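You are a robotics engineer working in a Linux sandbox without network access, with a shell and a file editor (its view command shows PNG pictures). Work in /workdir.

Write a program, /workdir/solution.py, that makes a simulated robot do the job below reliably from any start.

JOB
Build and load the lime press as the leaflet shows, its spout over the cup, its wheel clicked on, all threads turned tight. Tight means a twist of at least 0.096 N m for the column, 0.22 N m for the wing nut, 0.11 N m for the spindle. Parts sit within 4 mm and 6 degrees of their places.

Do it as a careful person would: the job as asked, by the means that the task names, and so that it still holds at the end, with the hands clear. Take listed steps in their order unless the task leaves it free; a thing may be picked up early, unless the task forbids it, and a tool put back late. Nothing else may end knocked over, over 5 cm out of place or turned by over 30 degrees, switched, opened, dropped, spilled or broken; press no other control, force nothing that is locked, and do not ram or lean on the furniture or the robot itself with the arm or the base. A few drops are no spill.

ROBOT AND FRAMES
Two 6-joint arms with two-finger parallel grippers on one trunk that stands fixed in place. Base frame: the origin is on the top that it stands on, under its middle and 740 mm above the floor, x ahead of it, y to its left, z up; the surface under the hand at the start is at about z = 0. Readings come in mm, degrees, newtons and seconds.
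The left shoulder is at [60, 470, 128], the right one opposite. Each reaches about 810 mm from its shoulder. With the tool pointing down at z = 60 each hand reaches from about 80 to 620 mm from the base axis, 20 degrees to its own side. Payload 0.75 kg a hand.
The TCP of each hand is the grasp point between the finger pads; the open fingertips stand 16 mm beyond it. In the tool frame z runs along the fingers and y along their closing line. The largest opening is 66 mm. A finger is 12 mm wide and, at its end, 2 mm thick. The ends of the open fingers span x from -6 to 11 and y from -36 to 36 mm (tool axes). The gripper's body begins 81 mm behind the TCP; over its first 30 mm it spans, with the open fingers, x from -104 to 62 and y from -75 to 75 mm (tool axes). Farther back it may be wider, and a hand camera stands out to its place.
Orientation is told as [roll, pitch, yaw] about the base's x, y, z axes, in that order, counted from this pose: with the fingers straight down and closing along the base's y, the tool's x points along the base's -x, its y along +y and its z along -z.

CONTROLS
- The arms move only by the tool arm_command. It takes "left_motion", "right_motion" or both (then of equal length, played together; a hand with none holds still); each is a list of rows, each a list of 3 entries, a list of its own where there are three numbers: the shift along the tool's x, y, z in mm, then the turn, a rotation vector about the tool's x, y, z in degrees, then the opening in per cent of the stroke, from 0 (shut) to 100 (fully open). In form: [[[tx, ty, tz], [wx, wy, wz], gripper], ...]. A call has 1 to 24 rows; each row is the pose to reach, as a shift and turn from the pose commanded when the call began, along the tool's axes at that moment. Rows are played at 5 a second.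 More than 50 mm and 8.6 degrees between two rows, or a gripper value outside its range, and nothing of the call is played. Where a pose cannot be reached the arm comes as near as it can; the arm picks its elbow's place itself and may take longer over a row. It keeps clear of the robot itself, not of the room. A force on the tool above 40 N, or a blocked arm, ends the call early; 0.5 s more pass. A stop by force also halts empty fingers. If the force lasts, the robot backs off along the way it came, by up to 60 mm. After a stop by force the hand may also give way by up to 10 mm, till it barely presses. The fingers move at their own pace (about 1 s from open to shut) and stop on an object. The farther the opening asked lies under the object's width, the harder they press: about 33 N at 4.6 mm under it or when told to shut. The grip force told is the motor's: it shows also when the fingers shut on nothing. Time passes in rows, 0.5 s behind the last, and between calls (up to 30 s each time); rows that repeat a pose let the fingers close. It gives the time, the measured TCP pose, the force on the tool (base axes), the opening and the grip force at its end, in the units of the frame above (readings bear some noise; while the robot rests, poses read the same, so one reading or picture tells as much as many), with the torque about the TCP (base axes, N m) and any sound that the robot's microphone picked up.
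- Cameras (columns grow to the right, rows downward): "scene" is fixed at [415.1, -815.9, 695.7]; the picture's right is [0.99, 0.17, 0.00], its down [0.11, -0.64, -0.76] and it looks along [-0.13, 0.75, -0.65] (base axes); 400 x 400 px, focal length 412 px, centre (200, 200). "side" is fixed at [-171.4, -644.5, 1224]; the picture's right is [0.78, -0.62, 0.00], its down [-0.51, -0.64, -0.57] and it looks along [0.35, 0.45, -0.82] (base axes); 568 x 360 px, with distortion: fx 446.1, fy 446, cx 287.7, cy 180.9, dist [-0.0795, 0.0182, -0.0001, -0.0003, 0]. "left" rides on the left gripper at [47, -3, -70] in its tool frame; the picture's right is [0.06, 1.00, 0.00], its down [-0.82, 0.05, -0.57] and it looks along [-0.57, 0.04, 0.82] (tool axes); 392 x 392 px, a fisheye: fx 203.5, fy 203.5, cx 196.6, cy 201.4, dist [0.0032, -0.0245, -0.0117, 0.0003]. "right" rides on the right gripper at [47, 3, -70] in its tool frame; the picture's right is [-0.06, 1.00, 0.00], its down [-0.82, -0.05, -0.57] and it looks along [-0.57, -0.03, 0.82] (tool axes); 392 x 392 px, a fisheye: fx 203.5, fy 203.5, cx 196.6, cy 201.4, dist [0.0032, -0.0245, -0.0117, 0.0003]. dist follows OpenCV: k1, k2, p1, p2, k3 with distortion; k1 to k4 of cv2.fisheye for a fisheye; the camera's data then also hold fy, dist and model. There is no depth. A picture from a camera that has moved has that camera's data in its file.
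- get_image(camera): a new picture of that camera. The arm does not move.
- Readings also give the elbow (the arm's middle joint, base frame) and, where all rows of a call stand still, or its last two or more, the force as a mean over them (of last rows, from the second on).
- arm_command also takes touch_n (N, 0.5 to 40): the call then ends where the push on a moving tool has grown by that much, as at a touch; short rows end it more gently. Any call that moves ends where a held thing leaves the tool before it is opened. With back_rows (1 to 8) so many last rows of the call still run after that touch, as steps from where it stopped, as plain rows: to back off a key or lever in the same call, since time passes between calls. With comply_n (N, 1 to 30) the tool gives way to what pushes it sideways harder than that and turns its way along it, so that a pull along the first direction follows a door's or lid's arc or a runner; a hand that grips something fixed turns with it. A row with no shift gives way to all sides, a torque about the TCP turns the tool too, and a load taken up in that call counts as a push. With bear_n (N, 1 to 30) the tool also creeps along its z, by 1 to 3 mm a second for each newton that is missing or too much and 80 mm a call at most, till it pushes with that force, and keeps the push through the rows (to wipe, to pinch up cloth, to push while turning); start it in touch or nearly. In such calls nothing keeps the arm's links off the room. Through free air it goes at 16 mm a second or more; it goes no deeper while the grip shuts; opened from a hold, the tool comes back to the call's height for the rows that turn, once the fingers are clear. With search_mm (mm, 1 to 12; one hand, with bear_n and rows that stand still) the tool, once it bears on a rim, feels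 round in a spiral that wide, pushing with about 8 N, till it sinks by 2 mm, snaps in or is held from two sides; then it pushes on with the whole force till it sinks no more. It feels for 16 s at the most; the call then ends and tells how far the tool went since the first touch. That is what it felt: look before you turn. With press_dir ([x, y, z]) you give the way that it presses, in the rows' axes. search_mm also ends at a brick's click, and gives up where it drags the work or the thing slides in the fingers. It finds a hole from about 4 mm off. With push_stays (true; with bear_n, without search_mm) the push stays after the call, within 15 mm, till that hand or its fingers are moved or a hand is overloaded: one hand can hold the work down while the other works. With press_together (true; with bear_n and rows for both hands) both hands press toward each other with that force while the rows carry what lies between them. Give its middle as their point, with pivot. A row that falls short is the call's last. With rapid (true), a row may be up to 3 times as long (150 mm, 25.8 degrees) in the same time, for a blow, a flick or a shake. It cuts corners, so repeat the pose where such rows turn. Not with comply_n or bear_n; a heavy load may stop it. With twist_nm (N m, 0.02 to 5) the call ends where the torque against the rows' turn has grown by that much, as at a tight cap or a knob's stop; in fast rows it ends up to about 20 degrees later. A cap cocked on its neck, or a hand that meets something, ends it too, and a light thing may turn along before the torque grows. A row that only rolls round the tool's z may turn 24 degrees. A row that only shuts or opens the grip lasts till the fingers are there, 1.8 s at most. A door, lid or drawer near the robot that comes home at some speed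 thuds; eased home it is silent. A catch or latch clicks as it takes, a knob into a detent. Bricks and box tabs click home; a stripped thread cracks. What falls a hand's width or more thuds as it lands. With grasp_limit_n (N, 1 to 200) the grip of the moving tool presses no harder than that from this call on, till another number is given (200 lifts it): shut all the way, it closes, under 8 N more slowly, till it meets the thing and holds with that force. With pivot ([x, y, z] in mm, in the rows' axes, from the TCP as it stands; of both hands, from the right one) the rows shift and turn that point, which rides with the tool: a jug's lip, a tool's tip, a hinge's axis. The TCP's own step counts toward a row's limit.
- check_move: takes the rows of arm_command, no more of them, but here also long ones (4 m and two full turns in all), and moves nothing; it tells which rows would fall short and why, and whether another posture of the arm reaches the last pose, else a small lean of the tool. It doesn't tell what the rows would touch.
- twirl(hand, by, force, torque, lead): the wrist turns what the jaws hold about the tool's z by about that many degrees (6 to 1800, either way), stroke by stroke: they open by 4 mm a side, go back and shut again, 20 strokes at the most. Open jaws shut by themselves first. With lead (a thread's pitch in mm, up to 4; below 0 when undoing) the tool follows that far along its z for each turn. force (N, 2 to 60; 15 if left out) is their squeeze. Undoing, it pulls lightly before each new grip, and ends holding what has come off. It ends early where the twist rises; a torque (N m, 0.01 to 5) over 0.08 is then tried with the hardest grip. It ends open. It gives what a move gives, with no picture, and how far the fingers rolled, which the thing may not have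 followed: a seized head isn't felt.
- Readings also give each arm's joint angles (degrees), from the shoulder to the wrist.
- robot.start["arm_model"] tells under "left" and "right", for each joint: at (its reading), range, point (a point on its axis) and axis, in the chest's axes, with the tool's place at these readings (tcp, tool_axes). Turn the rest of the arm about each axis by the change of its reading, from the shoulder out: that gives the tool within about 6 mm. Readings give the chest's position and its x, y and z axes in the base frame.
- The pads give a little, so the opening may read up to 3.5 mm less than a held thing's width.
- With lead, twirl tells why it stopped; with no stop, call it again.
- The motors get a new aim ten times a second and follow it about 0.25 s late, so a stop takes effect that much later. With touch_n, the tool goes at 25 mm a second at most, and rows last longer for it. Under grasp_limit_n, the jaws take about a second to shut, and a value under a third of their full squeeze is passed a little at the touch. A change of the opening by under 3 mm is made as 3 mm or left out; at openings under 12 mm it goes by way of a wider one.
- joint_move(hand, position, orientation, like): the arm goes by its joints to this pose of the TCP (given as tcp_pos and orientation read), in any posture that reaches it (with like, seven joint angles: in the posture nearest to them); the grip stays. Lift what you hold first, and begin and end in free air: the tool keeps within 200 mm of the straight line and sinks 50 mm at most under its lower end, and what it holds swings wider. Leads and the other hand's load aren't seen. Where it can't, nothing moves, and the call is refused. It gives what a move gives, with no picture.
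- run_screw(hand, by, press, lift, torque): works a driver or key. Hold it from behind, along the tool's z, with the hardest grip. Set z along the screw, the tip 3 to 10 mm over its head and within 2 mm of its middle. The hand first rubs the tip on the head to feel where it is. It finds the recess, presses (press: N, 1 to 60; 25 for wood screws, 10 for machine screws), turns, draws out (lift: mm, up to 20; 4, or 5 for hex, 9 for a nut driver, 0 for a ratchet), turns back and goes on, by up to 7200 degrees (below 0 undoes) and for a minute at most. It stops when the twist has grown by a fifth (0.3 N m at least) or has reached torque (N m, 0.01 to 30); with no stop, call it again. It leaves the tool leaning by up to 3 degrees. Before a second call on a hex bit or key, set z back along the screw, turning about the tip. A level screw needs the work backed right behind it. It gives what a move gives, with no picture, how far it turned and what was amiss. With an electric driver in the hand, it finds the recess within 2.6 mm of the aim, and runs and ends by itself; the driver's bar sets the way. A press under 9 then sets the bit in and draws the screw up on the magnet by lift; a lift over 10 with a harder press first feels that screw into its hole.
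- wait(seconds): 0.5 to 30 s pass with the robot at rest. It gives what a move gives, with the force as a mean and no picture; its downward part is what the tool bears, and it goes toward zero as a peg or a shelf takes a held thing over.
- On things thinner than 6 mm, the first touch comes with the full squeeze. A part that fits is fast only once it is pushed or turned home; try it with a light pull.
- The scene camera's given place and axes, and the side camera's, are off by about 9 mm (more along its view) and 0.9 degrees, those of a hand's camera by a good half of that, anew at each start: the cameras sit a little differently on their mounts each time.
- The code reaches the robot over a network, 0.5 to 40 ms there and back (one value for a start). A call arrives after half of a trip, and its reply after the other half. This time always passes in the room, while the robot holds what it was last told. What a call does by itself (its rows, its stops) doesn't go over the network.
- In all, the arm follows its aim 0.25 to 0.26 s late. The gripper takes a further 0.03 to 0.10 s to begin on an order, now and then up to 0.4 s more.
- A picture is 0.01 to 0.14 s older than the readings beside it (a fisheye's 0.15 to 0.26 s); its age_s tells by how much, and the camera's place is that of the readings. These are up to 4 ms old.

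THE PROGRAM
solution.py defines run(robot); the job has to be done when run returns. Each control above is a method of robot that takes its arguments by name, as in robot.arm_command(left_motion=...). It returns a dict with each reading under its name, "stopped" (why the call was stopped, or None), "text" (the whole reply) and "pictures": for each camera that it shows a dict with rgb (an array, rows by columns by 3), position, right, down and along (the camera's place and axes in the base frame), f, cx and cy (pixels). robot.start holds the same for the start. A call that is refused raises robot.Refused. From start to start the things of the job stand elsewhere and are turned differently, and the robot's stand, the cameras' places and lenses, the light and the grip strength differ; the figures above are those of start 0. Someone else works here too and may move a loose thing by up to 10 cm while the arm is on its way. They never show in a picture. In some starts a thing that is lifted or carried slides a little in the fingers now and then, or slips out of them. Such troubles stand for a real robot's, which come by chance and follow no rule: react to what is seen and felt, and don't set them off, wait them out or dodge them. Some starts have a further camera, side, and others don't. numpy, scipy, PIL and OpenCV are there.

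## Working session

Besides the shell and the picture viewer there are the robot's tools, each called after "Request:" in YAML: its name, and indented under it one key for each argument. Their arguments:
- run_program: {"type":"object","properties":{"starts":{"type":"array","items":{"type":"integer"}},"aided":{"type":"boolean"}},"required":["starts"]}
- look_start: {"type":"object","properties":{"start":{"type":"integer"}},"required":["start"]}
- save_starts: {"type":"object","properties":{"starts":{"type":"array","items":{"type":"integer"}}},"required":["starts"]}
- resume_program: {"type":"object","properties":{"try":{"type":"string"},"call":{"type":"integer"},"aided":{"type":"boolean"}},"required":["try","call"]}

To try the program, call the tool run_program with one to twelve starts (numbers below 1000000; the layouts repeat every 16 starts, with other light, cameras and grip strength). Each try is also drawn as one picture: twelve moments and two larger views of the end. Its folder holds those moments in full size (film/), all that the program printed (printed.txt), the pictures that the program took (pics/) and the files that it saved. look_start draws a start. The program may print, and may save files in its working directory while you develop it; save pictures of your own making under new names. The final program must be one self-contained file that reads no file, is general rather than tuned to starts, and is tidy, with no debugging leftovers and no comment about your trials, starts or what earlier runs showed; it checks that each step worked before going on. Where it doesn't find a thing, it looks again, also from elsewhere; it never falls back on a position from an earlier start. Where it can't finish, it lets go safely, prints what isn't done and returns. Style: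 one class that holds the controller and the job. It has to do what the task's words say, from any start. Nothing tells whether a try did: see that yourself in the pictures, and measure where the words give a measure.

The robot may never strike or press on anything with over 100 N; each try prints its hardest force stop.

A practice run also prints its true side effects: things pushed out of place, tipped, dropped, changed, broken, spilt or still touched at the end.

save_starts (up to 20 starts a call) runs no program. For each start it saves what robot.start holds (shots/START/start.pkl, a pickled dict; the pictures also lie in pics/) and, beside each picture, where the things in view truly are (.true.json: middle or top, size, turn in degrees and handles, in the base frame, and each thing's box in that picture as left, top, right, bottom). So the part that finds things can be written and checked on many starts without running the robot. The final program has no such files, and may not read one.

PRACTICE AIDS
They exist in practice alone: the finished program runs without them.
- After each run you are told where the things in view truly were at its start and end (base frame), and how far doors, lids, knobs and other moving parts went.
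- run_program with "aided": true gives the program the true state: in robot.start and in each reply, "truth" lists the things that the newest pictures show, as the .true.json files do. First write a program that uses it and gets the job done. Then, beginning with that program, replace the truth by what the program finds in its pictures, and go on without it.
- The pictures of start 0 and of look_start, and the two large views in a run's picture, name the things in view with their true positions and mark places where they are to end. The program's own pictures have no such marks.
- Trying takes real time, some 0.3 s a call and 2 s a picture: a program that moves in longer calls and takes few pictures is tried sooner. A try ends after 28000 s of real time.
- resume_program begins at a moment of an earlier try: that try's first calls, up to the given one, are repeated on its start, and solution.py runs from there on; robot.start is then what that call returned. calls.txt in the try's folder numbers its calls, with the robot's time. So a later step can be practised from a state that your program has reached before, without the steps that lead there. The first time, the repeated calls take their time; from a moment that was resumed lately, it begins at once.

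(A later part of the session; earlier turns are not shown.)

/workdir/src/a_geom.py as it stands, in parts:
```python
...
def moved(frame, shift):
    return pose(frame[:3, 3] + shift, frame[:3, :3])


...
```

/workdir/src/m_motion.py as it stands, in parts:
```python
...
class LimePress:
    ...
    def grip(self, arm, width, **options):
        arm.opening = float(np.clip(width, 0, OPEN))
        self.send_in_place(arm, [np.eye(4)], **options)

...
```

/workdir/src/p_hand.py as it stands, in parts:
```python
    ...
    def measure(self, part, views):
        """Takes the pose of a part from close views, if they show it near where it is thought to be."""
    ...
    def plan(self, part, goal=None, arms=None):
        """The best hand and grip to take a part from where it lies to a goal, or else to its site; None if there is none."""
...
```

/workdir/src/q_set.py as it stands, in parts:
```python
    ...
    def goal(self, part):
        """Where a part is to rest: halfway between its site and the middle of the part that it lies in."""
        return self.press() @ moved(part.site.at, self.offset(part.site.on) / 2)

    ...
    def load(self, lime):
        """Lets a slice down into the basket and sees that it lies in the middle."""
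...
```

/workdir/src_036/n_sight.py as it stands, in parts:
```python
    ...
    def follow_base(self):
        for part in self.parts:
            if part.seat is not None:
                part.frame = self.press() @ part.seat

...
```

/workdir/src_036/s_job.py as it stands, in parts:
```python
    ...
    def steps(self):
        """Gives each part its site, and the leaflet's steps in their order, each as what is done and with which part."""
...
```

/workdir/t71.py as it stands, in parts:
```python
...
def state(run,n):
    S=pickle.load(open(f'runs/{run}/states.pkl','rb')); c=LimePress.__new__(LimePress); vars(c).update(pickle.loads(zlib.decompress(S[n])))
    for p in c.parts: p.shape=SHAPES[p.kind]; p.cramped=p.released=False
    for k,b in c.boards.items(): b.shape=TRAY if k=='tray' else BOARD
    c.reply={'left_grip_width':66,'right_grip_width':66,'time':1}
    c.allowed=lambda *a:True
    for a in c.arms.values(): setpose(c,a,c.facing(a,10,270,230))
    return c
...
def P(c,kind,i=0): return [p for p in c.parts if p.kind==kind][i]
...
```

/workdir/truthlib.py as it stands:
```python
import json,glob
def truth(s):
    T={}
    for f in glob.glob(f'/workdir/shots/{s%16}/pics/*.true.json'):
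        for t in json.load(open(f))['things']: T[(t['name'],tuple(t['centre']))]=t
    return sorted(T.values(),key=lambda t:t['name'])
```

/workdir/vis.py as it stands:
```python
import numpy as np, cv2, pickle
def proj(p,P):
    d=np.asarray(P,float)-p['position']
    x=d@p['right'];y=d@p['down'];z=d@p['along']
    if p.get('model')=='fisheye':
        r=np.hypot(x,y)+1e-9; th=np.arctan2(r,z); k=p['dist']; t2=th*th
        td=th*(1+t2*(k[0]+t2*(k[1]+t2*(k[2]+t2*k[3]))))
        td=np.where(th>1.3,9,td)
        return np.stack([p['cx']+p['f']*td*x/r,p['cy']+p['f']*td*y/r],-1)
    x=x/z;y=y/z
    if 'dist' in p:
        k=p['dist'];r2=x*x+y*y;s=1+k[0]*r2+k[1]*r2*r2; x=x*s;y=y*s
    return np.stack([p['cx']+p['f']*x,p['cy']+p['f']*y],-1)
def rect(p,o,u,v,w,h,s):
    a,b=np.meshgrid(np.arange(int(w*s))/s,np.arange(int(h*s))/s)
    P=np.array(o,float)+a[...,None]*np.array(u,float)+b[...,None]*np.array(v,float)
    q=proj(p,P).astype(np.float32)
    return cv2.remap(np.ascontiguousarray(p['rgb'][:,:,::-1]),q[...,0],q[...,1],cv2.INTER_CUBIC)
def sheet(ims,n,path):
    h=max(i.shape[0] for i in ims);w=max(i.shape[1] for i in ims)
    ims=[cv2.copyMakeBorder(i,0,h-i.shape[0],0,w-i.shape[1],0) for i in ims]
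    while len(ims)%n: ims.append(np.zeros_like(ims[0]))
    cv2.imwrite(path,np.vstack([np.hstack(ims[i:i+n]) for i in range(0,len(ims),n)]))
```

```bash
cd /workdir && cat src/d_search.py
```

```text
# ---------------------------------------------------------------- finding parts in pictures

def ramp(values, low, high):
    return np.clip((values - low) / (high - low), 0, 1)


def white_of(views):
    """The colour of a white-grey surface in a camera's pictures, from its least warm bright pixels."""
    colours = np.log(np.vstack([view.rgb[view.blocked == 0] for view in views]) + 4.0)
    level = np.percentile(colours[:, 1], 75)
    colours = colours[(colours[:, 1] > np.median(colours[:, 1])) & (colours.max(1) < np.log(250))]
    warmth = colours[:, 0] - colours[:, 2]
    white = np.median(colours[warmth <= np.percentile(warmth, 8)], 0)
    return np.clip(white - white[1], [-0.08, 0, -0.2], [0.13, 0, 0.05]) + level


def cue_image(view, cue):
    """How much each pixel looks like a material."""
    logs = np.log(cv2.GaussianBlur(view.rgb.astype(np.float32), (0, 0), 0.6) + 4) - view.arm.white.astype(np.float32)
    light = logs[..., 1]
    red, blue = logs[..., 0] - light, logs[..., 2] - light
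    neutral = ramp(red - blue, 0.4, 0.24) * ramp(blue - red, 0.4, 0.25)
    brown = ramp(red - blue, 0.3, 0.45) * ramp(red + blue, 0.25, 0.15) * ramp(red, 0.05, 0.15)
    return dict(blue=ramp(blue - red, 0.2, 0.45), green=ramp(red, 0.06, -0.03) * ramp(blue, -0.2, -0.45),
                red=ramp(red + blue, 0.2, 0.45), brass=ramp(blue + 0.3 * red, -0.38, -0.6) * ramp(red, -0.02, 0.05),
                black=neutral * ramp(light, -0.55, -0.9), steel=neutral * ramp(light, -1.5, -1.1),
                grey=neutral * ramp(light, -0.05, -0.3) * ramp(light, -1.5, -1.1),
                white=neutral * ramp(light, -0.4, -0.15), wood=brown * ramp(light, 0.0, -0.2) * ramp(red + blue, -0.04, -0.1),
                tray=brown * ramp(red + blue, -0.09, -0.04) * ramp(light, -0.05, -0.25))[cue]


GRID_STEP = 2.0
GRID = np.stack(np.meshgrid(np.arange(-60, 640, GRID_STEP), np.arange(-600, 600, GRID_STEP), indexing="ij"), -1)


def plan_view(views, cue, height, window=np.s_[:]):
    """A cue on a level plane, as all views together show it, and how well each place is seen."""
    points = np.dstack([GRID[window], np.full(GRID[window].shape[:2], float(height))])
    total, seen = 0.0, 0.0
    for view in views:
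        pixels, ray = project(view, points), view.camera[:3, 3] - points
        distance = np.linalg.norm(ray, axis=2)
        weight = (sample(view.blocked, pixels, 1) == 0) * ramp(ray[..., 2] / distance, 0.4, 1) ** 2 * (300 / distance) ** 2
        total, seen = total + weight * sample(cue_image(view, cue), pixels), seen + weight
    return (total / (seen + 1e-3)).astype(np.float32), seen


def clear_sight(points, eye, obstacles):
    """Whether each point can be seen from the eye past these (frame, solids)."""
    clear = np.ones(len(points), bool)
    for frame, solids in obstacles:
        local, start = (points - frame[:3, 3]) @ frame[:3, :3], (eye - frame[:3, 3]) @ frame[:3, :3]
        low, high = np.minimum(local.min(0, initial=1e4), start), np.maximum(local.max(0, initial=-1e4), start)
        for body in solids:
            if (body.high > low).all() and (body.low < high).all():
                past = ~hidden(local + 2 * unit(start - local), start, body)
                if body.hollow:
                    radius, floor, top = body.hollow
                    at_top = local + (start - local) * ((top - local[:, 2]) / (start[2] - local[:, 2]))[:, None]
                    past |= (np.hypot(*at_top[:, :2].T) < radius) & (np.hypot(*local[:, :2].T) < radius) & (local[:, 2] > floor - 3)
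                clear &= past
    return clear


def fit_part(form, guess, views, doubt, reaches, wobble=0.12, hiding=()):
    """Lays a shape on its edges in the views. doubt: how far the guess may be off (shift and turn)."""
    middle, gleams = place(guess, form.middle), form.gleams and abs(guess[2, 2]) < 0.5
    hiding = [(inverse(guess) @ frame, solids) for frame, solids in hiding]

    def frame_of(x):
        return moved(swung(guess, middle, x[3:6]), x[:3])

    def frames_of(x):
        frame = frame_of(x)
        return [pose(rotation=turn([*x[6 + 2 * index:][:2], 0])) @ inverse(view.camera) @ frame
                for index, view in enumerate(views)]

    def edges(eye):
        found = gleam(form, eye, guess[2, :3]) if gleams else outline(form, eye)
        clear = clear_sight(found[:, 0], eye, hiding)
        return found[clear] if clear.any() else found

    sights = [Data(lens=view.lens, image=grey_image(view.rgb) if gleams else view.image, blocked=view.blocked, edges=edges)
              for view in views]
    information = np.eye(6 + 2 * len(views)) / (wobble if len(views) > 1 else 0.01) ** 2
    information[:6, :6] = np.diag(np.asarray(doubt, float) ** -2) if np.ndim(doubt) == 1 else np.linalg.inv(doubt)
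    result = fit(sights, frames_of, information, reaches)
    result.frame, result.doubt = frame_of(result.x), np.linalg.inv(result.information)[:6, :6]
    return result


def edges_met(view, field, edges, shifts):
    """How well edge samples, moved by each of the shifts, meet the edges of a view."""
    along = unit(project(view, edges[:, 1]) - project(view, edges[:, 0]))
    direction = np.c_[along[:, 1] ** 2 - along[:, 0] ** 2, -2 * along[:, 0] * along[:, 1]]
    return (sample(field, project(view, edges[:, 0] + shifts[:, None])) * direction).sum((1, 2))


def slopes_met(view, field, edges, shifts):
    """How well a view rises inward at edge samples that are moved by each of the shifts."""
    at = project(view, edges)
    inward = unit(at[:, 1] - at[:, 0])[:, ::-1] * [1, -1]
    inward *= np.sign(((at[:, 2] - at[:, 0]) * inward).sum(1, keepdims=True))
    return (sample(field, project(view, edges[:, 0] + shifts[:, None])) * inward).sum((1, 2))


def search_base(frame, views):
    """The frame at which the base's edges meet most red edges, up to 110 mm and 36 degrees from an earlier one."""
    steps, yaws = np.arange(-111, 112, 3.0), np.arange(-36, 37, 3.0)
    shifts = np.array(list(itertools.product(steps, steps, [0])))
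    scores = np.zeros((len(yaws), len(shifts)))
    for view in views:
        field = slope_field(cv2.GaussianBlur(red_image(view.rgb), (0, 0), 1.2)) * (view.blocked == 0)[..., None]
        for yaw, score in zip(yaws, scores):
            guess = frame @ pose(rotation=turn(Z * yaw))
            score += slopes_met(view, field, place(guess, base_edges(place(inverse(guess), view.camera[:3, 3]))[::2]), shifts)
    yaw, shift = np.unravel_index(scores.argmax(), scores.shape)
    return moved(frame @ pose(rotation=turn(Z * yaws[yaw])), shifts[shift])


def best_shifts(form, guesses, views, span, hiding=(), count=3, step=1.5):
    """The frames near the guesses at which a shape's outline meets most edges; span is the range in x, y, z."""
    axes = [np.arange(-(half // step), half // step + 1) * step for half in span]
    shifts = np.array(list(itertools.product(*axes)))
    scores = np.zeros((len(guesses), len(shifts)))
    for view in views:
        eye, field = view.camera[:3, 3], edge_field(view.image) * (view.blocked == 0)[..., None]
        field = cv2.GaussianBlur(field, (0, 0), step / 2) if step > 2 else field
        for guess, score in zip(guesses, scores):
            edges = place(guess, outline(form, place(inverse(guess), eye), spacing=0.016 * step / 1.5))
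            edges = edges[clear_sight(edges[:, 0], eye, hiding)]
            score += edges_met(view, field, edges, shifts) / (len(edges) + 20)
    found = []
    for _ in range(count):
        guess, shift = np.unravel_index(scores.argmax(), scores.shape)
        found.append(moved(guesses[guess], shifts[shift]))
        scores[guess, np.linalg.norm(shifts - shifts[shift], axis=1) < 3.5] = -np.inf
    return found


def refit(form, guesses, views, span, tilt, hiding=(), wobble=0.12):
    """The best fit of a shape near any of the guesses; tilt is how far these may be turned out of level."""
    doubt = (2, 2, min(2.0, span[2] + 0.5), tilt, tilt, 6)
    fits = [fit_part(form, frame, views, doubt, (4, 2.5, 2) if tilt < 2 else (6, 4, 2.5, 2), wobble, hiding)
            for frame in best_shifts(form, guesses, views, span, hiding, 3 if len(guesses) == 1 else 6)]
    return max(fits, key=lambda result: result.support)


def fit_board(form, frame, views, span, swing, hiding=()):
    """Fits a board near a frame; where it does not lie there, up to span and swing degrees from it."""
    fits = [fit_part(form, frame, views, (5, 5, 0.02, 0.01, 0.01, 2), (10, 6, 3, 2), 0.2, hiding)]
    if fits[0].support < 0.5 and fits[0].count > 150:
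        guesses = [frame @ pose(rotation=turn(Z * yaw)) for yaw in np.arange(-swing, swing + 1, 1.5)]
        fits += [fit_part(form, guess, views, (3, 3, 0.02, 0.01, 0.01, 1), (6, 3, 2), 0.2, hiding)
                 for guess in best_shifts(form, guesses, [masked(view, hiding) for view in views], (span, span, 0), count=2, step=3)]
    return max(fits, key=evidence)


def fit_spout(form, frame, views, hiding=(), swing=180):
    """Fits the pan anew after turning it, by up to swing degrees, so that its spout meets most edges."""
    guesses = [frame @ pose(rotation=turn(Z * yaw)) for yaw in np.arange(-swing, swing, 1.5)]
    scores = np.zeros(len(guesses))
    for view in views:
        field = edge_field(view.image) * (view.blocked == 0)[..., None]
        for index, guess in enumerate(guesses):
            eye = place(inverse(guess), view.camera[:3, 3])
            edges = line_edges(hull(form.solids[2].corners, eye), form.solids[2].centre, eye, spacing=0.006)
            edges = place(guess, edges[~hidden(edges[:, 0], eye, form.solids[0])])
            scores[index] += edges_met(view, field, edges, np.zeros((1, 3)))[0] - 0.1 * len(edges)
    best = guesses[np.argmax(scores + 0.5 * (np.roll(scores, 1) + np.roll(scores, -1)))]
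    return fit_part(form, best, views, (1, 1, 0.5, 0.3, 0.3, 2), (2.5, 2), hiding=hiding)


def lying_steel(form, frame, views, floors, hiding=(), span=13.5, yaws=range(0, 360, 8)):
    """The pose of a steel part on its side, found by its grey bands; floors are what it may lie on."""
    fields = [slope_field(grey_image(view.rgb)) * (view.blocked == 0)[..., None] for view in views]

    def match(guess, shifts):
        total = 0.0
        for view, field in zip(views, fields):
            eye = view.camera[:3, 3]
            edges = place(guess, gleam(form, place(inverse(guess), eye), guess[2, :3], 0.016))
            edges = edges[clear_sight(edges[:, 0], eye, hiding)]
            total += slopes_met(view, field, edges, shifts) / (len(edges) + 10)
        return total / len(views)

    steps = np.arange(-span, span + 1, 1.5)
    shifts, fits = np.array(list(itertools.product(steps, steps, [0]))), []
    for tilt, height in form.rests:
        middle = np.r_[place(frame, form.middle)[:2], height]
        guesses = [pose(middle - axes @ form.middle, axes) for yaw in yaws for axes in [turn(Z * yaw) @ turn(Y * tilt)]]
        scores = np.array([match(guess, shifts) for guess in guesses])
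        guess, shift = np.unravel_index(scores.argmax(), scores.shape)
        result = fit_part(form, moved(guesses[guess], shifts[shift]), views, (2, 2, 0.7, 0.7, 0.7, 5), (4, 2.5, 2), hiding=hiding)
        points = place(result.frame, surface_points(form.solids))
        along = (points - result.frame[:3, 3]) @ result.frame[:3, 2] / form.height
        gaps = [abs(distance_to(floors, points[end])) for end in (along < 0.5, along > 0.5)]
        result.support = match(result.frame, np.zeros((1, 3)))[0] - 0.15 - 0.1 * ramp(max(gaps), 2, 5)
        fits.append(result)
    return max(fits, key=lambda result: result.support)


def levelled(form, frame):
    axes = turn(Z * heading(frame[:3, 0])) @ turn(X * 180 * (frame[2, 2] < 0))
    return pose(place(frame, form.middle) - axes @ form.middle, axes)


def spun(form, frame):
    """A frame at all those turns about its axis that are hard to tell from afar."""
    return [frame @ pose(rotation=turn(Z * yaw)) for yaw in range(0, 180 if form.cue == "brass" else 1, 15)]


def rest_near(form, frame, views, floors, hiding=(), span=9):
    """The pose in which a loose part rests, found anew round an earlier estimate."""
    middle, axis = place(frame, form.middle), frame[:3, 2]
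    if abs(axis[2]) < 0.6 and form.rests:
        return lying_steel(form, frame, views, floors, hiding)
    if form.height > 100:
        return refit(form, [pose(middle - form.middle)], views, (span + 4, span + 4, 3), 0.4, hiding)
    if abs(axis[2]) < 0.6:
        even = swung(frame, middle, turn_vector(turn_onto(frame[:3, 0], unit(frame[:3, 0] * [1, 1, 0])))) if form.period else frame
        guesses = [swung(swung(even, middle, axis * roll), middle, Z * yaw)
                   for roll in ((-17, 0, 17) if form.period else (0,)) for yaw in range(0, 360, 15)]
        rough = best_shifts(form, guesses, views, (4.5, 4.5, 3), hiding, 4)
        return refit(form, rough + [frame], views, (span, span, 4.5), 6, hiding)
    level = levelled(form, frame)
    result = refit(form, [frame] + spun(form, level), views, (span, span, 6), 6, hiding)
    if result.support < 0.6:
        tipped = [swung(level, middle, turn(Z * side) @ X * 15) for side in range(0, 360, 45)]
        result = max(result, refit(form, tipped, views, (span + 4, span + 4, 7.5), 6, hiding), key=lambda each: each.support)
    flat = refit(form, [levelled(form, result.frame)], views, (3, 3, 3), 0.4, hiding)
    if flat.support > 0.9 * result.support:
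        result = flat
    return fit_spout(form, result.frame, views, hiding) if form.period == 360 else result


def evidence(result):
    return (result.support - 0.3) * result.count


def rest_anyhow(form, point, views, floors, hiding):
    """The likeliest of all poses in which a part can come to rest on a floor near a point of it."""
    fits = []
    for tilt in (0, *form.lies):
        yaws = range(0, (360 if tilt % 180 else form.period) or 1, 15)
        guesses = [pose(point, turn(Z * yaw)) @ resting(form, tilt) for yaw in yaws]
        fits.append(rest_near(form, best_shifts(form, guesses, views, (12, 12, 1.5), hiding, 1)[0], views, floors, hiding, 4.5))
    return max(fits, key=evidence)


def socket_down(form, frame, views):
    """The frame of the wheel, turned over if the views show its dark socket in the other face."""
    votes = 0.0
    for view, (height, side) in itertools.product(views, ((0, -1), (form.height, 1))):
        middle, ring = (project(view, place(frame, np.vstack([circle(radius, height) for radius in radii])))
                        for radii in ((1, 3, 5), (12, 15, 18)))
        light = view.rgb.max(2).astype(np.float32)
        dark = np.percentile(sample(light, middle), 20) < 0.6 * np.median(sample(light, ring))
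        facing = side * frame[:3, 2] @ unit(view.camera[:3, 3] - frame[:3, 3])
        votes += side * (-1 if dark else 1) * ramp(facing, 0.3, 0.6) * (sample(view.blocked, middle, 1) == 0).all()
    return frame if votes >= 0 else swung(frame, place(frame, form.middle), frame[:3, 0] * 180)


def colour_match(form, frame, views):
    """How much of a shape's own material the views show inside its outline."""
    values = []
    for view in views:
        inside = paint(np.zeros_like(view.blocked), view.lens, inverse(view.camera) @ frame, form.marks)
        values.append(cue_image(view, form.cue)[(inside > 0) & (view.blocked == 0)])
    values = np.hstack(values)
    return float(values.mean()) if len(values) else 0.0


def find_patch(views, cue, height, closing, free=lambda point: True):
    """The frame of the largest oblong of a material, with x along its long side."""
    window = np.s_[::2, ::2]
    patch = (plan_view(views, cue, height, window)[0] > 0.45).astype(np.uint8)
    patch = cv2.morphologyEx(patch, cv2.MORPH_OPEN, np.ones((3, 3), np.uint8))
    patch = cv2.morphologyEx(patch, cv2.MORPH_CLOSE, np.ones((closing, closing), np.uint8))
    patch = cv2.morphologyEx(patch, cv2.MORPH_OPEN, np.ones((11, 11), np.uint8))
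    count, labels = cv2.connectedComponents(patch)
    patches = [GRID[window][labels == label] for label in range(1, count)]
    patches = [points for points in patches if len(points) > 1000 and free(np.r_[points.mean(0), height])]
    if not patches:
        return None
    points = max(patches, key=len)
    centre, size, yaw = cv2.minAreaRect(points.astype(np.float32))
    return pose([*centre, 0], turn(Z * (yaw + 90 * (size[0] < size[1]))))


def on_floor(form, axes, point):
    """The frame with these axes in which a shape touches a level floor, its middle over a point of that floor."""
    low = min((body.corners @ axes[2]).min() for body in form.solids)
    return pose(point - axes @ form.middle * [1, 1, 0] - Z * low, axes)


def resting(form, tilt):
    """The shape on a floor at height 0, its middle over the origin; when tilted its top points along x."""
    return on_floor(form, turn(Y * tilt) @ turn(Z * 90 * (tilt % 180 > 0)), np.zeros(3))


def laid(form, frame, point, yaw):
    """A frame turned to a yaw and set to rest on a level floor, its middle over the point and any wings level."""
    lying, axes = abs(frame[2, 2]) < 0.6, frame[:3, :3]
    axes = turn(Z * (yaw - heading(axes[:, 2 if lying else 0]))) @ axes
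    axes = turn_onto(axes[:, 2], turn(Z * yaw) @ turn(Y * (form.lies[0] if lying else 0)) @ Z) @ axes
    if form.period:
        axes = turn_onto(axes[:, 0], unit(axes[:, 0] * [1, 1, 0])) @ axes
    return on_floor(form, axes, point)


def likely_places(form, views, tilts, levels):
    """Poses at which the shape's material stands out from its surroundings, as (contrast, frame)."""
    found = []
    for tilt, floor in itertools.product(tilts, levels):
        rest = resting(form, tilt)
        marks = [place(rest, body.corners) for body in (form.solids if tilt else form.marks)]
        plan, seen = plan_view(views, form.cue, floor + np.vstack(marks)[:, 2].mean() + 2)
        period = 360 if tilt % 180 else form.period
        yaws = np.arange(0, period, 15) if period else [0]
        half = int(np.abs(np.vstack(marks)[:, :2]).max() / GRID_STEP) + 8
        scores = []
        for yaw in yaws:
            inside = np.zeros((2 * half + 1,) * 2, np.uint8)
            for mark in marks:
                cells = (mark @ turn(Z * yaw).T)[:, 1::-1] / GRID_STEP + half
                cv2.fillConvexPoly(inside, cv2.convexHull(np.round(cells * 4).astype(np.int32)), 1, shift=2)
            around = grown(inside, 5) - grown(inside, 1)
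            scores.append(cv2.filter2D(plan, -1, inside / inside.sum() - around / around.sum(), borderType=cv2.BORDER_REPLICATE))
        score = np.max(scores, 0) * (seen > 0.15)
        for _ in range(14):
            cell = np.unravel_index(score.argmax(), score.shape)
            if score[cell] > 0.1:
                yaw = yaws[np.argmax([each[cell] for each in scores])]
                found.append((score[cell], pose([*GRID[cell], floor], turn(Z * yaw)) @ rest))
            cv2.circle(score, (int(cell[1]), int(cell[0])), int(0.6 * half), 0, -1)
    return sorted(found, key=lambda entry: -entry[0])


def best_views(form, frame, views, count):
    """Those views that show most of a shape, and largest."""
    def worth(view):
        points = place(frame, np.vstack([body.corners for body in form.marks]))
        free = (sample(view.blocked, project(view, points), 1) == 0).mean()
        return free ** 2 / norm(points.mean(0) - view.camera[:3, 3]) if free > 0.4 else 0
    return [view for view in sorted(views, key=worth, reverse=True)[:count] if worth(view) > 0]


def masked(view, known):
    """A view with these (frame, solids) left out."""
    cover = np.zeros_like(view.blocked)
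    for frame, solids in known:
        paint(cover, view.lens, inverse(view.camera) @ frame, solids)
    return Data(**{**vars(view), "blocked": view.blocked | grown(cover, 2)})


def relief(obstacles):
    """The height of the uppermost of these (frame, solids) over each point of the grid."""
    heights = np.zeros(GRID.shape[:2], np.float32)
    for frame, solids in obstacles:
        for body in solids:
            corners, normals = place(frame, body.corners)[:, :2], body.faces[:, :3] @ frame[:3, :3].T
            under = ((GRID >= corners.min(0)) & (GRID <= corners.max(0))).all(2)
            rise = np.where(np.abs(normals[:, 2]) < 1e-6, 1e-6, normals[:, 2])
            levels = (normals @ frame[:3, 3] - body.faces[:, 3] - GRID[under] @ normals[:, :2].T) / rise
            top, bottom = levels[:, rise > 0].min(1), levels[:, rise < 0].max(1)
            heights[under] = np.maximum(heights[under], top * (top > bottom))
    return heights


def let_down(form, heights, places, axes):
    """Lets a round shape down onto a relief; gives the heights of its middle, and whether it would stay so."""
    rims = [[(side * body.high[0], z) for side, z in zip((-1, 1, 1, -1), np.repeat([body.low[2], body.high[2]], 2))] for body in form.solids]
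    profile = np.vstack([np.linspace(a, b, int(norm(np.subtract(a, b)) / 9) + 2) for rim in rims for a, b in zip(rim, rim[1:])])
    across, along = np.float32(profile - form.middle[1:]).T
    sine, cosine = np.float32([np.hypot(*axes[:, :2].T), axes[:, 2]])[..., None]
    out, up = along * sine + across * cosine, along * cosine - across * sine
    cells = (np.float32(places[:, None, :2] - GRID[0, 0]) + out[..., None] * np.float32(unit(axes[:, None, :2]))) / GRID_STEP
    needed = sample(heights, cells[..., ::-1]) - up
    touching = needed > needed.max(1, keepdims=True) - 4
    return needed.max(1), (touching & (out > -3)).any(1) & (touching & (out < 3)).any(1)


def random_rests(form, heights, places, chance, count=50000):
    """The middles and axes of poses, drawn at random, in which a round shape rests on a relief."""
    places, lowest = chance.choice(places, count) + chance.uniform(-1, 1, (count, 2)), -0.42 if form.height > 100 else -1
    tilts = np.where(chance.random(count) < 0.1, np.radians(chance.choice([0.5, *form.lies], count)), np.arccos(chance.uniform(lowest, 1, count)))
    yaws = chance.uniform(0, 2 * np.pi, count)
    axes = np.c_[np.sin(tilts) * np.cos(yaws), np.sin(tilts) * np.sin(yaws), np.cos(tilts)]
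    levels, stays = let_down(form, heights, places, axes)
    return np.c_[places, levels][stays], axes[stays]


def outline_template(form, slant, distance):
    """The edges of a round shape seen at a slant to its axis, and their weights on its two sides.

    Edges that run on past its ends count against it.
    """
    edges = outline(form, form.middle + turn(Y * slant) @ Z * distance, spacing=0.035)
    sides = edges[np.abs(edges[:, 1, 2] - edges[:, 0, 2]) > 0.29]
    beyond = np.vstack([sides + Z * 30, sides - Z * 30])
    both = np.vstack([edges, beyond[np.linalg.norm(beyond[:, None, 0] - edges[:, 0], axis=2).min(1) > 6]])
    weights = np.where(np.arange(len(both)) < len(edges), 1, -0.7) / (len(edges) / 2 + 3)
    return np.float32(both[:, :2] - form.middle), np.float32([weights * (both[:, 0, 1] > 0), weights * (both[:, 0, 1] <= 0)]).T


def shows(view, points):
    return (sample(view.blocked, project(view, points), 1) == 0) & (np.linalg.norm(points - view.camera[:3, 3], axis=-1) < 480)


def outline_scores(templates, views, fields, middles, axes):
    """How well both sides of a round shape's outline meet the edges in those views that show it."""
    total, count = np.zeros((len(middles), 2)), np.zeros(len(middles))
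    for view, field in zip(views, fields):
        rays, shown = unit(view.camera[:3, 3] - middles), shows(view, middles)
        across = unit(np.cross(axes, rays))
        frames = np.float32(np.stack([np.cross(across, axes), across, axes], 1) @ view.camera[:3, :3])
        seen_at = np.float32(place(inverse(view.camera), middles))
        slants = np.round(np.degrees(np.arccos((axes * rays).sum(1).clip(-1, 1))) / 10)
        for slant, (edges, weights) in enumerate(templates):
            chosen = shown & (slants == slant)
            at, on = (to_pixels(view.lens, edges[:, end] @ frames[chosen] + seen_at[chosen, None]) for end in (0, 1))
            (x, y), met = np.moveaxis(unit(on - at), 2, 0), sample(field, at)
            met = met[..., 0] * (y * y - x * x) - 2 * met[..., 1] * x * y
            total[chosen] += np.where(weights.sum(1) < 0, met.clip(0), met) @ weights
        count += shown
    return (0.7 * total.min(1) + 0.3 * total.mean(1)) / np.maximum(count + 0.5, 2.5)


def strange_edges(view, obstacles, weakening):
    """The edges in a view, less those round these (frame, solids) and weakened on the leaflet's print."""
    rims, print_ = np.zeros_like(view.blocked), np.zeros_like(view.blocked)
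    for frame, solids in obstacles:
        for body in solids:
            cover = paint(np.zeros_like(rims), view.lens, inverse(view.camera) @ frame, [body])
            rims |= grown(cover, 3) & grown(1 - cover, 3)
            print_ |= cover * (body is LEAFLET.solids[0])
    return edge_field(view.image) * np.float32((view.blocked == 0) * (1 - 0.7 * rims) * (1 - weakening * print_))[..., None]


def outlined_places(form, views, obstacles, near=None):
    """Poses in which a round shape may rest on the obstacles and its outline meets most edges, as (score, frame)."""
    chance, heights = np.random.default_rng(0), relief(obstacles)
    wanted = np.any([shows(view, np.dstack([GRID, heights + 20])) for view in views], 0) & (heights < 150) & (np.abs(GRID[..., 1]) < 560)
    places = GRID[wanted] if near is None else near[:2] + chance.uniform(-30, 30, (12000, 2))
    templates = [outline_template(form, slant, 280 if near is None else 200) for slant in range(0, 181, 10)]
    fields = [strange_edges(view, obstacles, 0.35 if near is None else 0.1) for view in views]
    batches = [random_rests(form, heights, places, chance) for _ in range(len(places) // 2000 + 1)]
    for blur, keep, spread in ((2.0, 1500, 3), (1.2, 600, 2), (0.6, 400, 1.2), (0.6, 400, 0.8), (0.6, 400, 0)):
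        blurred = [cv2.GaussianBlur(field, (0, 0), blur) for field in fields]
        scores = np.hstack([outline_scores(templates, views, blurred, *batch) for batch in batches])
        middles, axes = (np.vstack(each) for each in zip(*batches))
        odd = np.abs(np.degrees(np.arccos(axes[:, 2:].clip(-1, 1))) - [0, *form.lies]).min(1)
        scores *= 1 - 0.2 * ramp(odd, 3, 12) * (near is None)
        if spread < 3:
            scores *= 1 - 0.35 * ramp(np.abs(middles[:, 2] - let_down(form, heights, middles, axes)[0]), 4, 14)
        best = np.argsort(-scores)[:20 * keep]
        cells = np.round(np.c_[middles[best] / 12, axes[best] * form.height / 24])
        best = best[np.sort(np.unique(cells, axis=0, return_index=True)[1])][:keep]
        aside, tipped, along = chance.normal(0, spread, (3, 30, len(best), 3)) * (np.arange(30) > 0)[:, None, None]
        batches = [((middles[best] + aside + axes[best] * along[..., :1] * form.height / 80).reshape(-1, 3),
                    unit(axes[best] + tipped * 2 / form.height).reshape(-1, 3))]
    found = []
    for score, middle, axis in zip(scores[best], middles[best], axes[best]):
        axis = unit(axis) * (np.sign(axis[2]) if form.hollow else 1)
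        if all(norm(place(other, form.middle) - middle) > 25 or (near is not None and other[:3, 2] @ axis < 0) for _, other in found):
            found.append((score, pose(middle - axis * form.height / 2, turn_onto(Z, axis))))
    return found


def rest_freely(form, point, views, obstacles):
    """The pose of a round part that may lean on other things, found anew round a point."""
    fits = []
    for score, frame in outlined_places(form, views, obstacles, point)[:3]:
        result = fit_part(form, frame, views, (2, 2, 2, 2, 2, 2), (4, 2.5, 2), hiding=obstacles)
        DEBUG and print("    free", place(result.frame, form.middle), result.frame[:3, 2].round(2).tolist(), "score %.2f support %.2f" % (score, result.support))
        result.support = 0.5 * result.support + score
        fits.append(result)
    return max(fits, key=lambda result: result.support)


def sightings(form, views, tilts, levels, free, floors):
    """Poses at free places that show both the material and the outline of a shape, the best match first."""
    found = []
    places = [entry for entry in likely_places(form, views, tilts, levels) if free(place(entry[1], form.middle))]
    for contrast, frame in places[:8]:
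        showing = best_views(form, frame, views, 3)
        if not showing:
            continue
        if form.rests and abs(frame[2, 2]) < 0.6:
            yaws = heading(frame[:3, 2]) + np.array([-10, 0, 10, 170, 180, 190])
            result = lying_steel(form, frame, showing, floors, span=15, yaws=yaws)
        else:
            result = refit(form, [frame], showing, (9, 9, 7.5), 2 if form.height > 100 else 7, wobble=0.25)
        if free(place(result.frame, form.middle)):
            found.append((contrast + 1.5 * result.support, result.frame))
    return [frame for _, frame in sorted(found, key=lambda entry: -entry[0])]
```

```bash
cd /workdir && python3 show.py runs/037_start74 2>&1 | sed -n 28,75p | cut -c1-150; cat show.py | head -40
```

```text
from dev import *
def overlay(L,v,kinds=None,half=100,k=2,centre=None,frames=()):
    base=nudged(L.base_guess,np.r_[v.errors[24:26],0,0,0,v.errors[26]]); eye=v.camera[:3,3]
    tool=v.camera@inverse(v.mount); A=[];B=[]
    for kind,f in list(v.parts)+list(frames):
        if f is not None and kind!=v.load and (kinds is None or kind in kinds): A.append(project(v,place(f,outline(SHAPES[kind],place(inverse(f),eye),0.02)[:,0])))
    if v.load: f=tool@v.hold; B.append(project(v,place(f,outline(SHAPES[v.load],place(inverse(f),eye),0.02)[:,0])))
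    C=project(v,place(base,base_edges(place(inverse(base),eye))[::2,0]))
    pts=[np.vstack(A or [[[-99,-99]]]),np.vstack(B or [[[-99,-99]]]),C]
    tf=getattr(v,'tray',None) if hasattr(v,'tray') else getattr(L,'tray',None)
    if tf is not None: pts.append(project(v,place(tf,outline(TRAY,place(inverse(tf),eye),0.02)[:,0])))
    return draw(v.rgb,pts,np.array(centre or (196,170)),half,k)
if __name__=='__main__':
    L=load(sys.argv[1]); a=[x for x in sys.argv[2:] if '=' not in x]; o=dict(x.split('=') for x in sys.argv[2:] if '=' in x)
    if not a: print(' | '.join('%d %s %s %s n%d'%(i,v.arm.name[0],v.tag,v.load or '',v.n) for i,v in enumerate(L.views) if v.tag not in('survey','view_base'))); sys.exit()
    if 'mark' in o:
        import zlib; sys.modules['__main__'].Data=Data; L.tray=pickle.loads(zlib.decompress(pickle.load(open(f'runs/{sys.argv[1]}/states.pkl','rb'))[int(o['mark'])]))['boards']['tray'].frame
    half=int(o.get('half',100)); k=int(o.get('k',2))
    ims=[overlay(L,L.views[int(i)],o['kinds'].split(',') if 'kinds' in o else None,half,k,eval(o.get('c','None'))) for i in a]
    n=int(o.get('cols',3)); ims+=[0*ims[0]]*(-len(ims)%n if len(ims)>n else 0)
    cv2.imwrite('v/s.png',np.vstack([np.hstack(ims[i:i+n]) for i in range(0,len(ims),n)]))
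```

```bash
cd /workdir && python3 show.py 037_start74 2>&1 | cut -c1-1500
```

```text
20 l look_at  n68 | 21 l look_at  n71 | 22 l grasp  n77 | 23 l sight_site cup n87 | 24 l two_views  n98 | 25 l look_at  n101 | 26 l look_at  n104 | 27 l look_at  n107 | 28 l look_at  n110 | 29 l grasp  n113 | 30 l sight_site pan n122 | 31 l sight_site pan n125 | 32 l two_views  n137 | 33 l look_at  n140 | 34 l two_views  n142 | 35 l look_at  n145 | 36 r sight_site  n149 | 37 r two_views  n162 | 38 r look_at  n165 | 39 l look_at  n169 | 40 l look_at  n172 | 41 l grasp  n178 | 42 l sight_site disc n186 | 43 l sight_site disc n238 | 44 l two_views  n303 | 45 l look_at  n306 | 48 r look_at  n319 | 49 r look_at  n322 | 50 r two_views  n324 | 51 r look_at  n327 | 52 r look_at  n330 | 53 r look_at  n333 | 54 r look_at  n372 | 55 r look_at  n375 | 56 r look_at  n378 | 57 r look_at  n381 | 58 r look_at  n384 | 59 r look_at  n387 | 60 r look_at  n390 | 61 r look_at  n393 | 62 r look_at  n396 | 63 r look_at  n399 | 64 r look_at  n402 | 65 r look_at  n405 | 66 r look_at  n408 | 67 r look_at  n411 | 68 r look_at  n414 | 69 r look_at  n417 | 78 r look_at  n446 | 79 r look_at  n449 | 80 r look_at  n452 | 81 r look_at  n455 | 82 r look_at  n458 | 83 r look_at  n461 | 84 r look_at  n464 | 85 r look_at  n467 | 86 r look_at  n470 | 87 r look_at  n473 | 88 r look_at  n476 | 89 r look_at  n479 | 98 l look_at  n509 | 99 l look_at  n512 | 100 l look_at  n515 | 101 l look_at  n518 | 102 l look_at  n521 | 103 l look_at  n524 | 104 l look_at  n527 | 105 l look_at  n530 | 106 l look_at  n533 | 107 l lo
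```

```bash
cd /workdir && python3 show.py 037_start74 43 44 45 48 49 52 kinds=disc,pan half=110 k=2 cols=3
```

```text
(no output)
```

View /workdir/v/s.png

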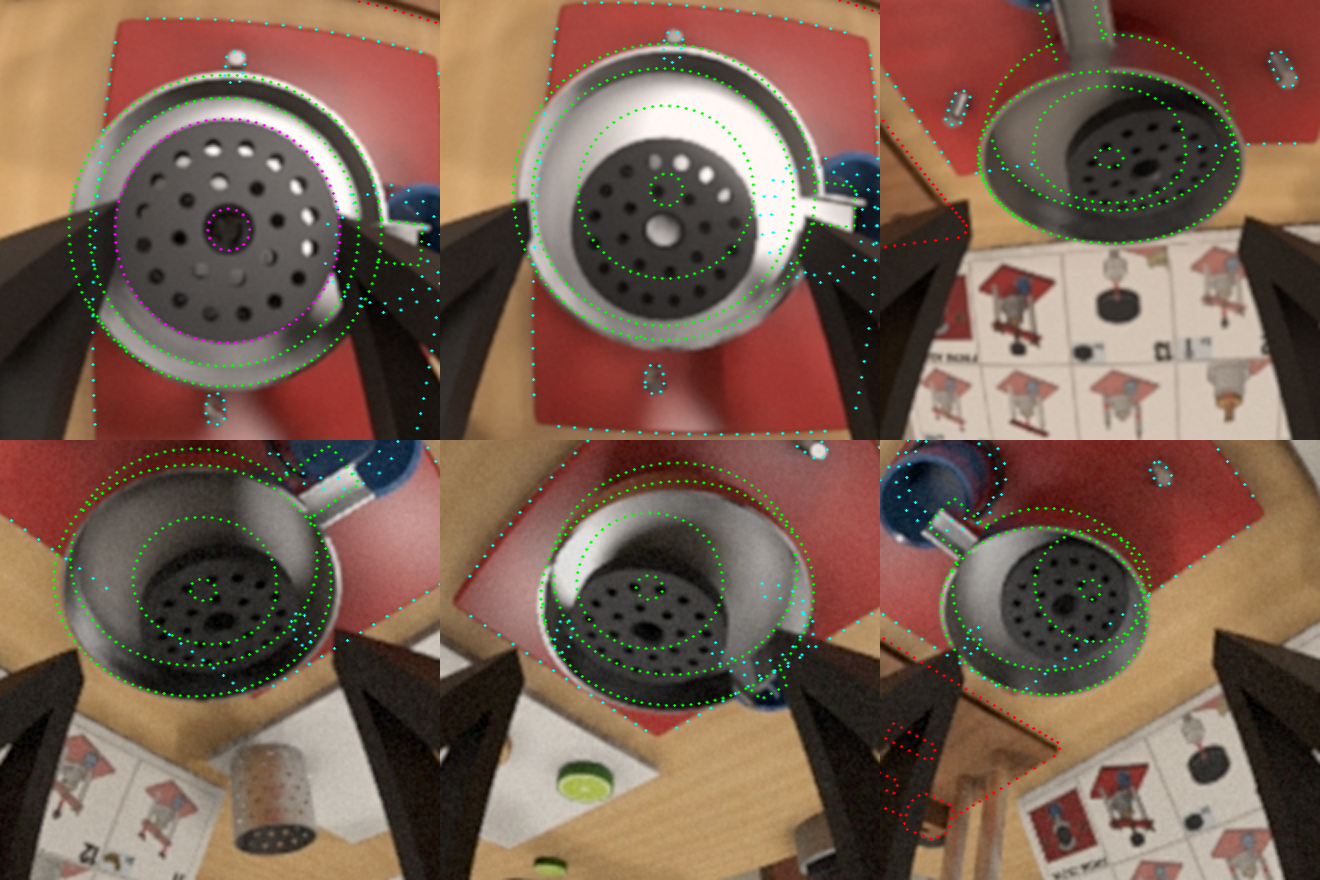

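```bash
cd /workdir && cat off.py dev.py | head -70; cat t74.py; tail -5 runs/037_start74/printed.txt | cut -c1-300; ls runs/037_start74
```

```text
from dev import *
for f in sorted(glob.glob('/workdir/src/[m-w]_*.py'))[:1]: exec(compile(''.join(open(g).read() for g in sorted(glob.glob('/workdir/src/[m-w]_*.py'))),'cls','exec'))
KIND={'slice':'lime'}
def kind_of(t): k=t['name'].split()[-1]; return KIND.get(k,k)
def ctl(L,n=14):
    c=LimePress.__new__(LimePress); c.arms={v.arm.name:v.arm for v in L.views}; c.errors=L.errors; c.doubt=L.doubt; c.base_guess=L.base_guess; c.boards={}; c.parts=[]
    for h in HANDS:
        V=[v for v in L.views if v.arm.name==h]; w=white_of(V[:4]); [setattr(v.arm,"white",w) for v in V]
    return c
import pickle,glob,sys,time
for f in sorted(glob.glob('/workdir/src/[a-l]_*.py')): exec(compile(open(f).read(),f,'exec'))
from vis import sheet
np.set_printoptions(precision=2,suppress=True,linewidth=200)
SH={'left':np.array([60.,470,128]),'right':np.array([60.,-470,128])}
def rd(d,h):
    r,p,y=d[h+'_orientation']; return pose(d[h+'_tcp_pos'],turn(Z*y)@turn(Y*p)@turn(X*r)@DOWN)
def lens_of(p): return Data(f=p['f'],centre=np.array([p['cx'],p['cy']]),dist=p['dist'])
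def cam_of(p):
    u,_,v=np.linalg.svd(np.array([p['right'],p['down'],p['along']]).T); return pose(p['position'],u@v)
def hand_of(p,d): return min(HANDS,key=lambda h:norm(p['position']-np.array(d[h+'_tcp_pos'])))
def draw(rgb,pts,c=None,half=60,k=4,gamma=.8):
    c=np.round(np.median(pts[0],0) if c is None else c).astype(int); c=np.clip(c,half,392-half)
    a=(255*(rgb[c[1]-half:c[1]+half,c[0]-half:c[0]+half,::-1]/255.)**gamma).astype(np.uint8); a=cv2.resize(a,None,fx=k,fy=k,interpolation=cv2.INTER_CUBIC)
    for P,col in zip(pts,[(0,255,0),(255,0,255),(255,255,0),(0,0,255)]):
        for u in (P-c+half+.5)*k:
            if np.all(np.isfinite(u)) and np.abs(u).max()<1e4: cv2.circle(a,(int(u[0]*8-4),int(u[1]*8-4)),7,col,-1,cv2.LINE_AA,3)
    return a
from truthlib import truth
def load(path):
    L=pickle.load(open(f'/workdir/runs/{path}/log.pkl','rb'))
    for v in L.views:
        v.image=colour_image(v.rgb); v.blocked=grown(gripper_mask(v.lens,v.mount,v.width,v.rgb.shape[:2]),3)
    L.base=nudged(L.base_guess,np.r_[L.errors[24:26],0,0,0,L.errors[26]])
    return L
def up(v,g=.8): return np.ascontiguousarray((255*(v.rgb[::-1,::-1,::-1]/255.)**g).astype(np.uint8))
from dev import *
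L=pickle.load(open(f'runs/{sys.argv[1]}/log.pkl','rb')); a,b=int(sys.argv[2]),int(sys.argv[3]); names=sys.argv[4].split(',')
for i,v in enumerate(L.views):
    if a<=v.n<=b:
        T=v.truth['things'] if isinstance(v.truth,dict) else v.truth or []
        F=v.camera@inverse(v.mount)
        print(i,v.arm.name[0],v.tag,v.n,v.width,F[:3,3].round(),' '.join('%s%s %d %d'%(t['name'].split()[-1],[int(x) for x in t['centre']],t['yaw'],t['tilt']) for t in T if any(n in t['name'] for n in names)))
  measure disc [ 72.8 372.3  23.9] [0.01, 0.31, 0.95] support 0.28 colour 0.90
  measure disc [412.3 561.    6.6] [0.2, -0.19, 0.96] support 0.13 colour 0.02
the disc is not to be found.
                                                                                                                                                                                                                                                                                                            
FAILED the disc cannot be fitted
calls.txt
film
film.png
log.pkl
pics
printed.txt
solution.py
states.pkl
```

```bash
cd /workdir && python3 t74.py 037_start74 300 335 disc | cut -c1-150; cat > t83.py <<'E'
from t71 import *
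L=load('037_start74'); c=state('037_start74',165); c.steps(); d=P(c,'disc'); pan=P(c,'pan')
for a,b in ((44,45),(48,49),(50,51),(52,53)):
    V=[L.views[a],L.views[b]]; c.errors=V[1].errors; c.follow_base()
    for v in V: v.arm.white=c.arms[v.arm.name].white
    for dz in (0,4):
        d.frame=moved(c.goal(d),Z*dz); d.fallen=True
        t=time.time(); ok=c.measure(d,V); print(a,b,dz,ok,'%.1fs'%(time.time()-t))
    if ok:
        for cr in (False,True):
            d.cramped=cr; p=c.plan(d); print('  plan',cr,p and (p.arm.name,p.grip.lean,p.cost))
        d.cramped=False
E
python3 t83.py
```

```text
44 l two_views 303 65.9 [380. -63. 103.] disc[379, -69, 72] 147 12
45 l look_at 306 65.9 [355. -78. 127.] disc[379, -69, 72] 147 12
46 l view_base 312 65.9 [303.  13. 278.] disc[379, -69, 72] 147 12
47 l view_base 315 65.9 [365.  51. 282.] disc[379, -69, 72] 147 12
48 r look_at 319 65.9 [377. -83. 119.] disc[379, -69, 72] 147 12
49 r look_at 322 65.9 [391. -81. 118.] disc[379, -69, 72] 147 12
50 r two_views 324 65.9 [391. -81. 117.] disc[379, -69, 72] 147 12
51 r look_at 327 65.9 [367. -93. 128.] disc[379, -69, 72] 147 12
52 r look_at 330 65.9 [369. -50. 148.] disc[379, -69, 72] 147 12
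53 r look_at 333 65.9 [337. -23. 122.] disc[379, -69, 72] 147 12
  measure disc [380.81 -72.36  72.39] [0.09, 0.17, 0.98] support 0.72 colour 0.94
44 45 0 True 0.2s
  measure disc [380.76 -72.37  72.5 ] [0.08, 0.19, 0.98] support 0.73 colour 0.94
44 45 4 True 0.2s
  plan False ('right', 10, np.float64(29.817829267484754))
  plan True ('right', 0, np.float64(20.317195356770483))
  measure disc [380.52 -72.84  73.68] [0.02, 0.18, 0.98] support 0.74 colour 1.00
48 49 0 True 0.2s
  measure disc [380.52 -72.86  73.74] [0.02, 0.18, 0.98] support 0.75 colour 0.99
48 49 4 True 0.2s
  plan False ('right', 20, np.float64(35.113105535717565))
  plan True ('right', 0, np.float64(20.039646917662687))
  measure disc [380.21 -73.04  74.03] [0.03, 0.19, 0.98] support 0.71 colour 0.99
50 51 0 True 0.2s
  measure disc [380.2  -73.07  74.09] [0.03, 0.19, 0.98] support 0.73 colour 0.99
50 51 4 True 0.2s
  plan False ('right', 0, np.float64(25.31210416225916))
  plan True ('right', 0, np.float64(21.051024593793432))
  measure disc [380.51 -72.8   73.21] [0.03, 0.2, 0.98] support 0.61 colour 0.89
52 53 0 True 0.2s
  measure disc [380.12 -72.63  73.97] [0.04, 0.22, 0.97] support 0.63 colour 0.89
52 53 4 True 0.2s
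  plan False ('right', 0, np.float64(25.32563223064186))
  plan True ('right', 0, np.float64(22.56765993715109))
```

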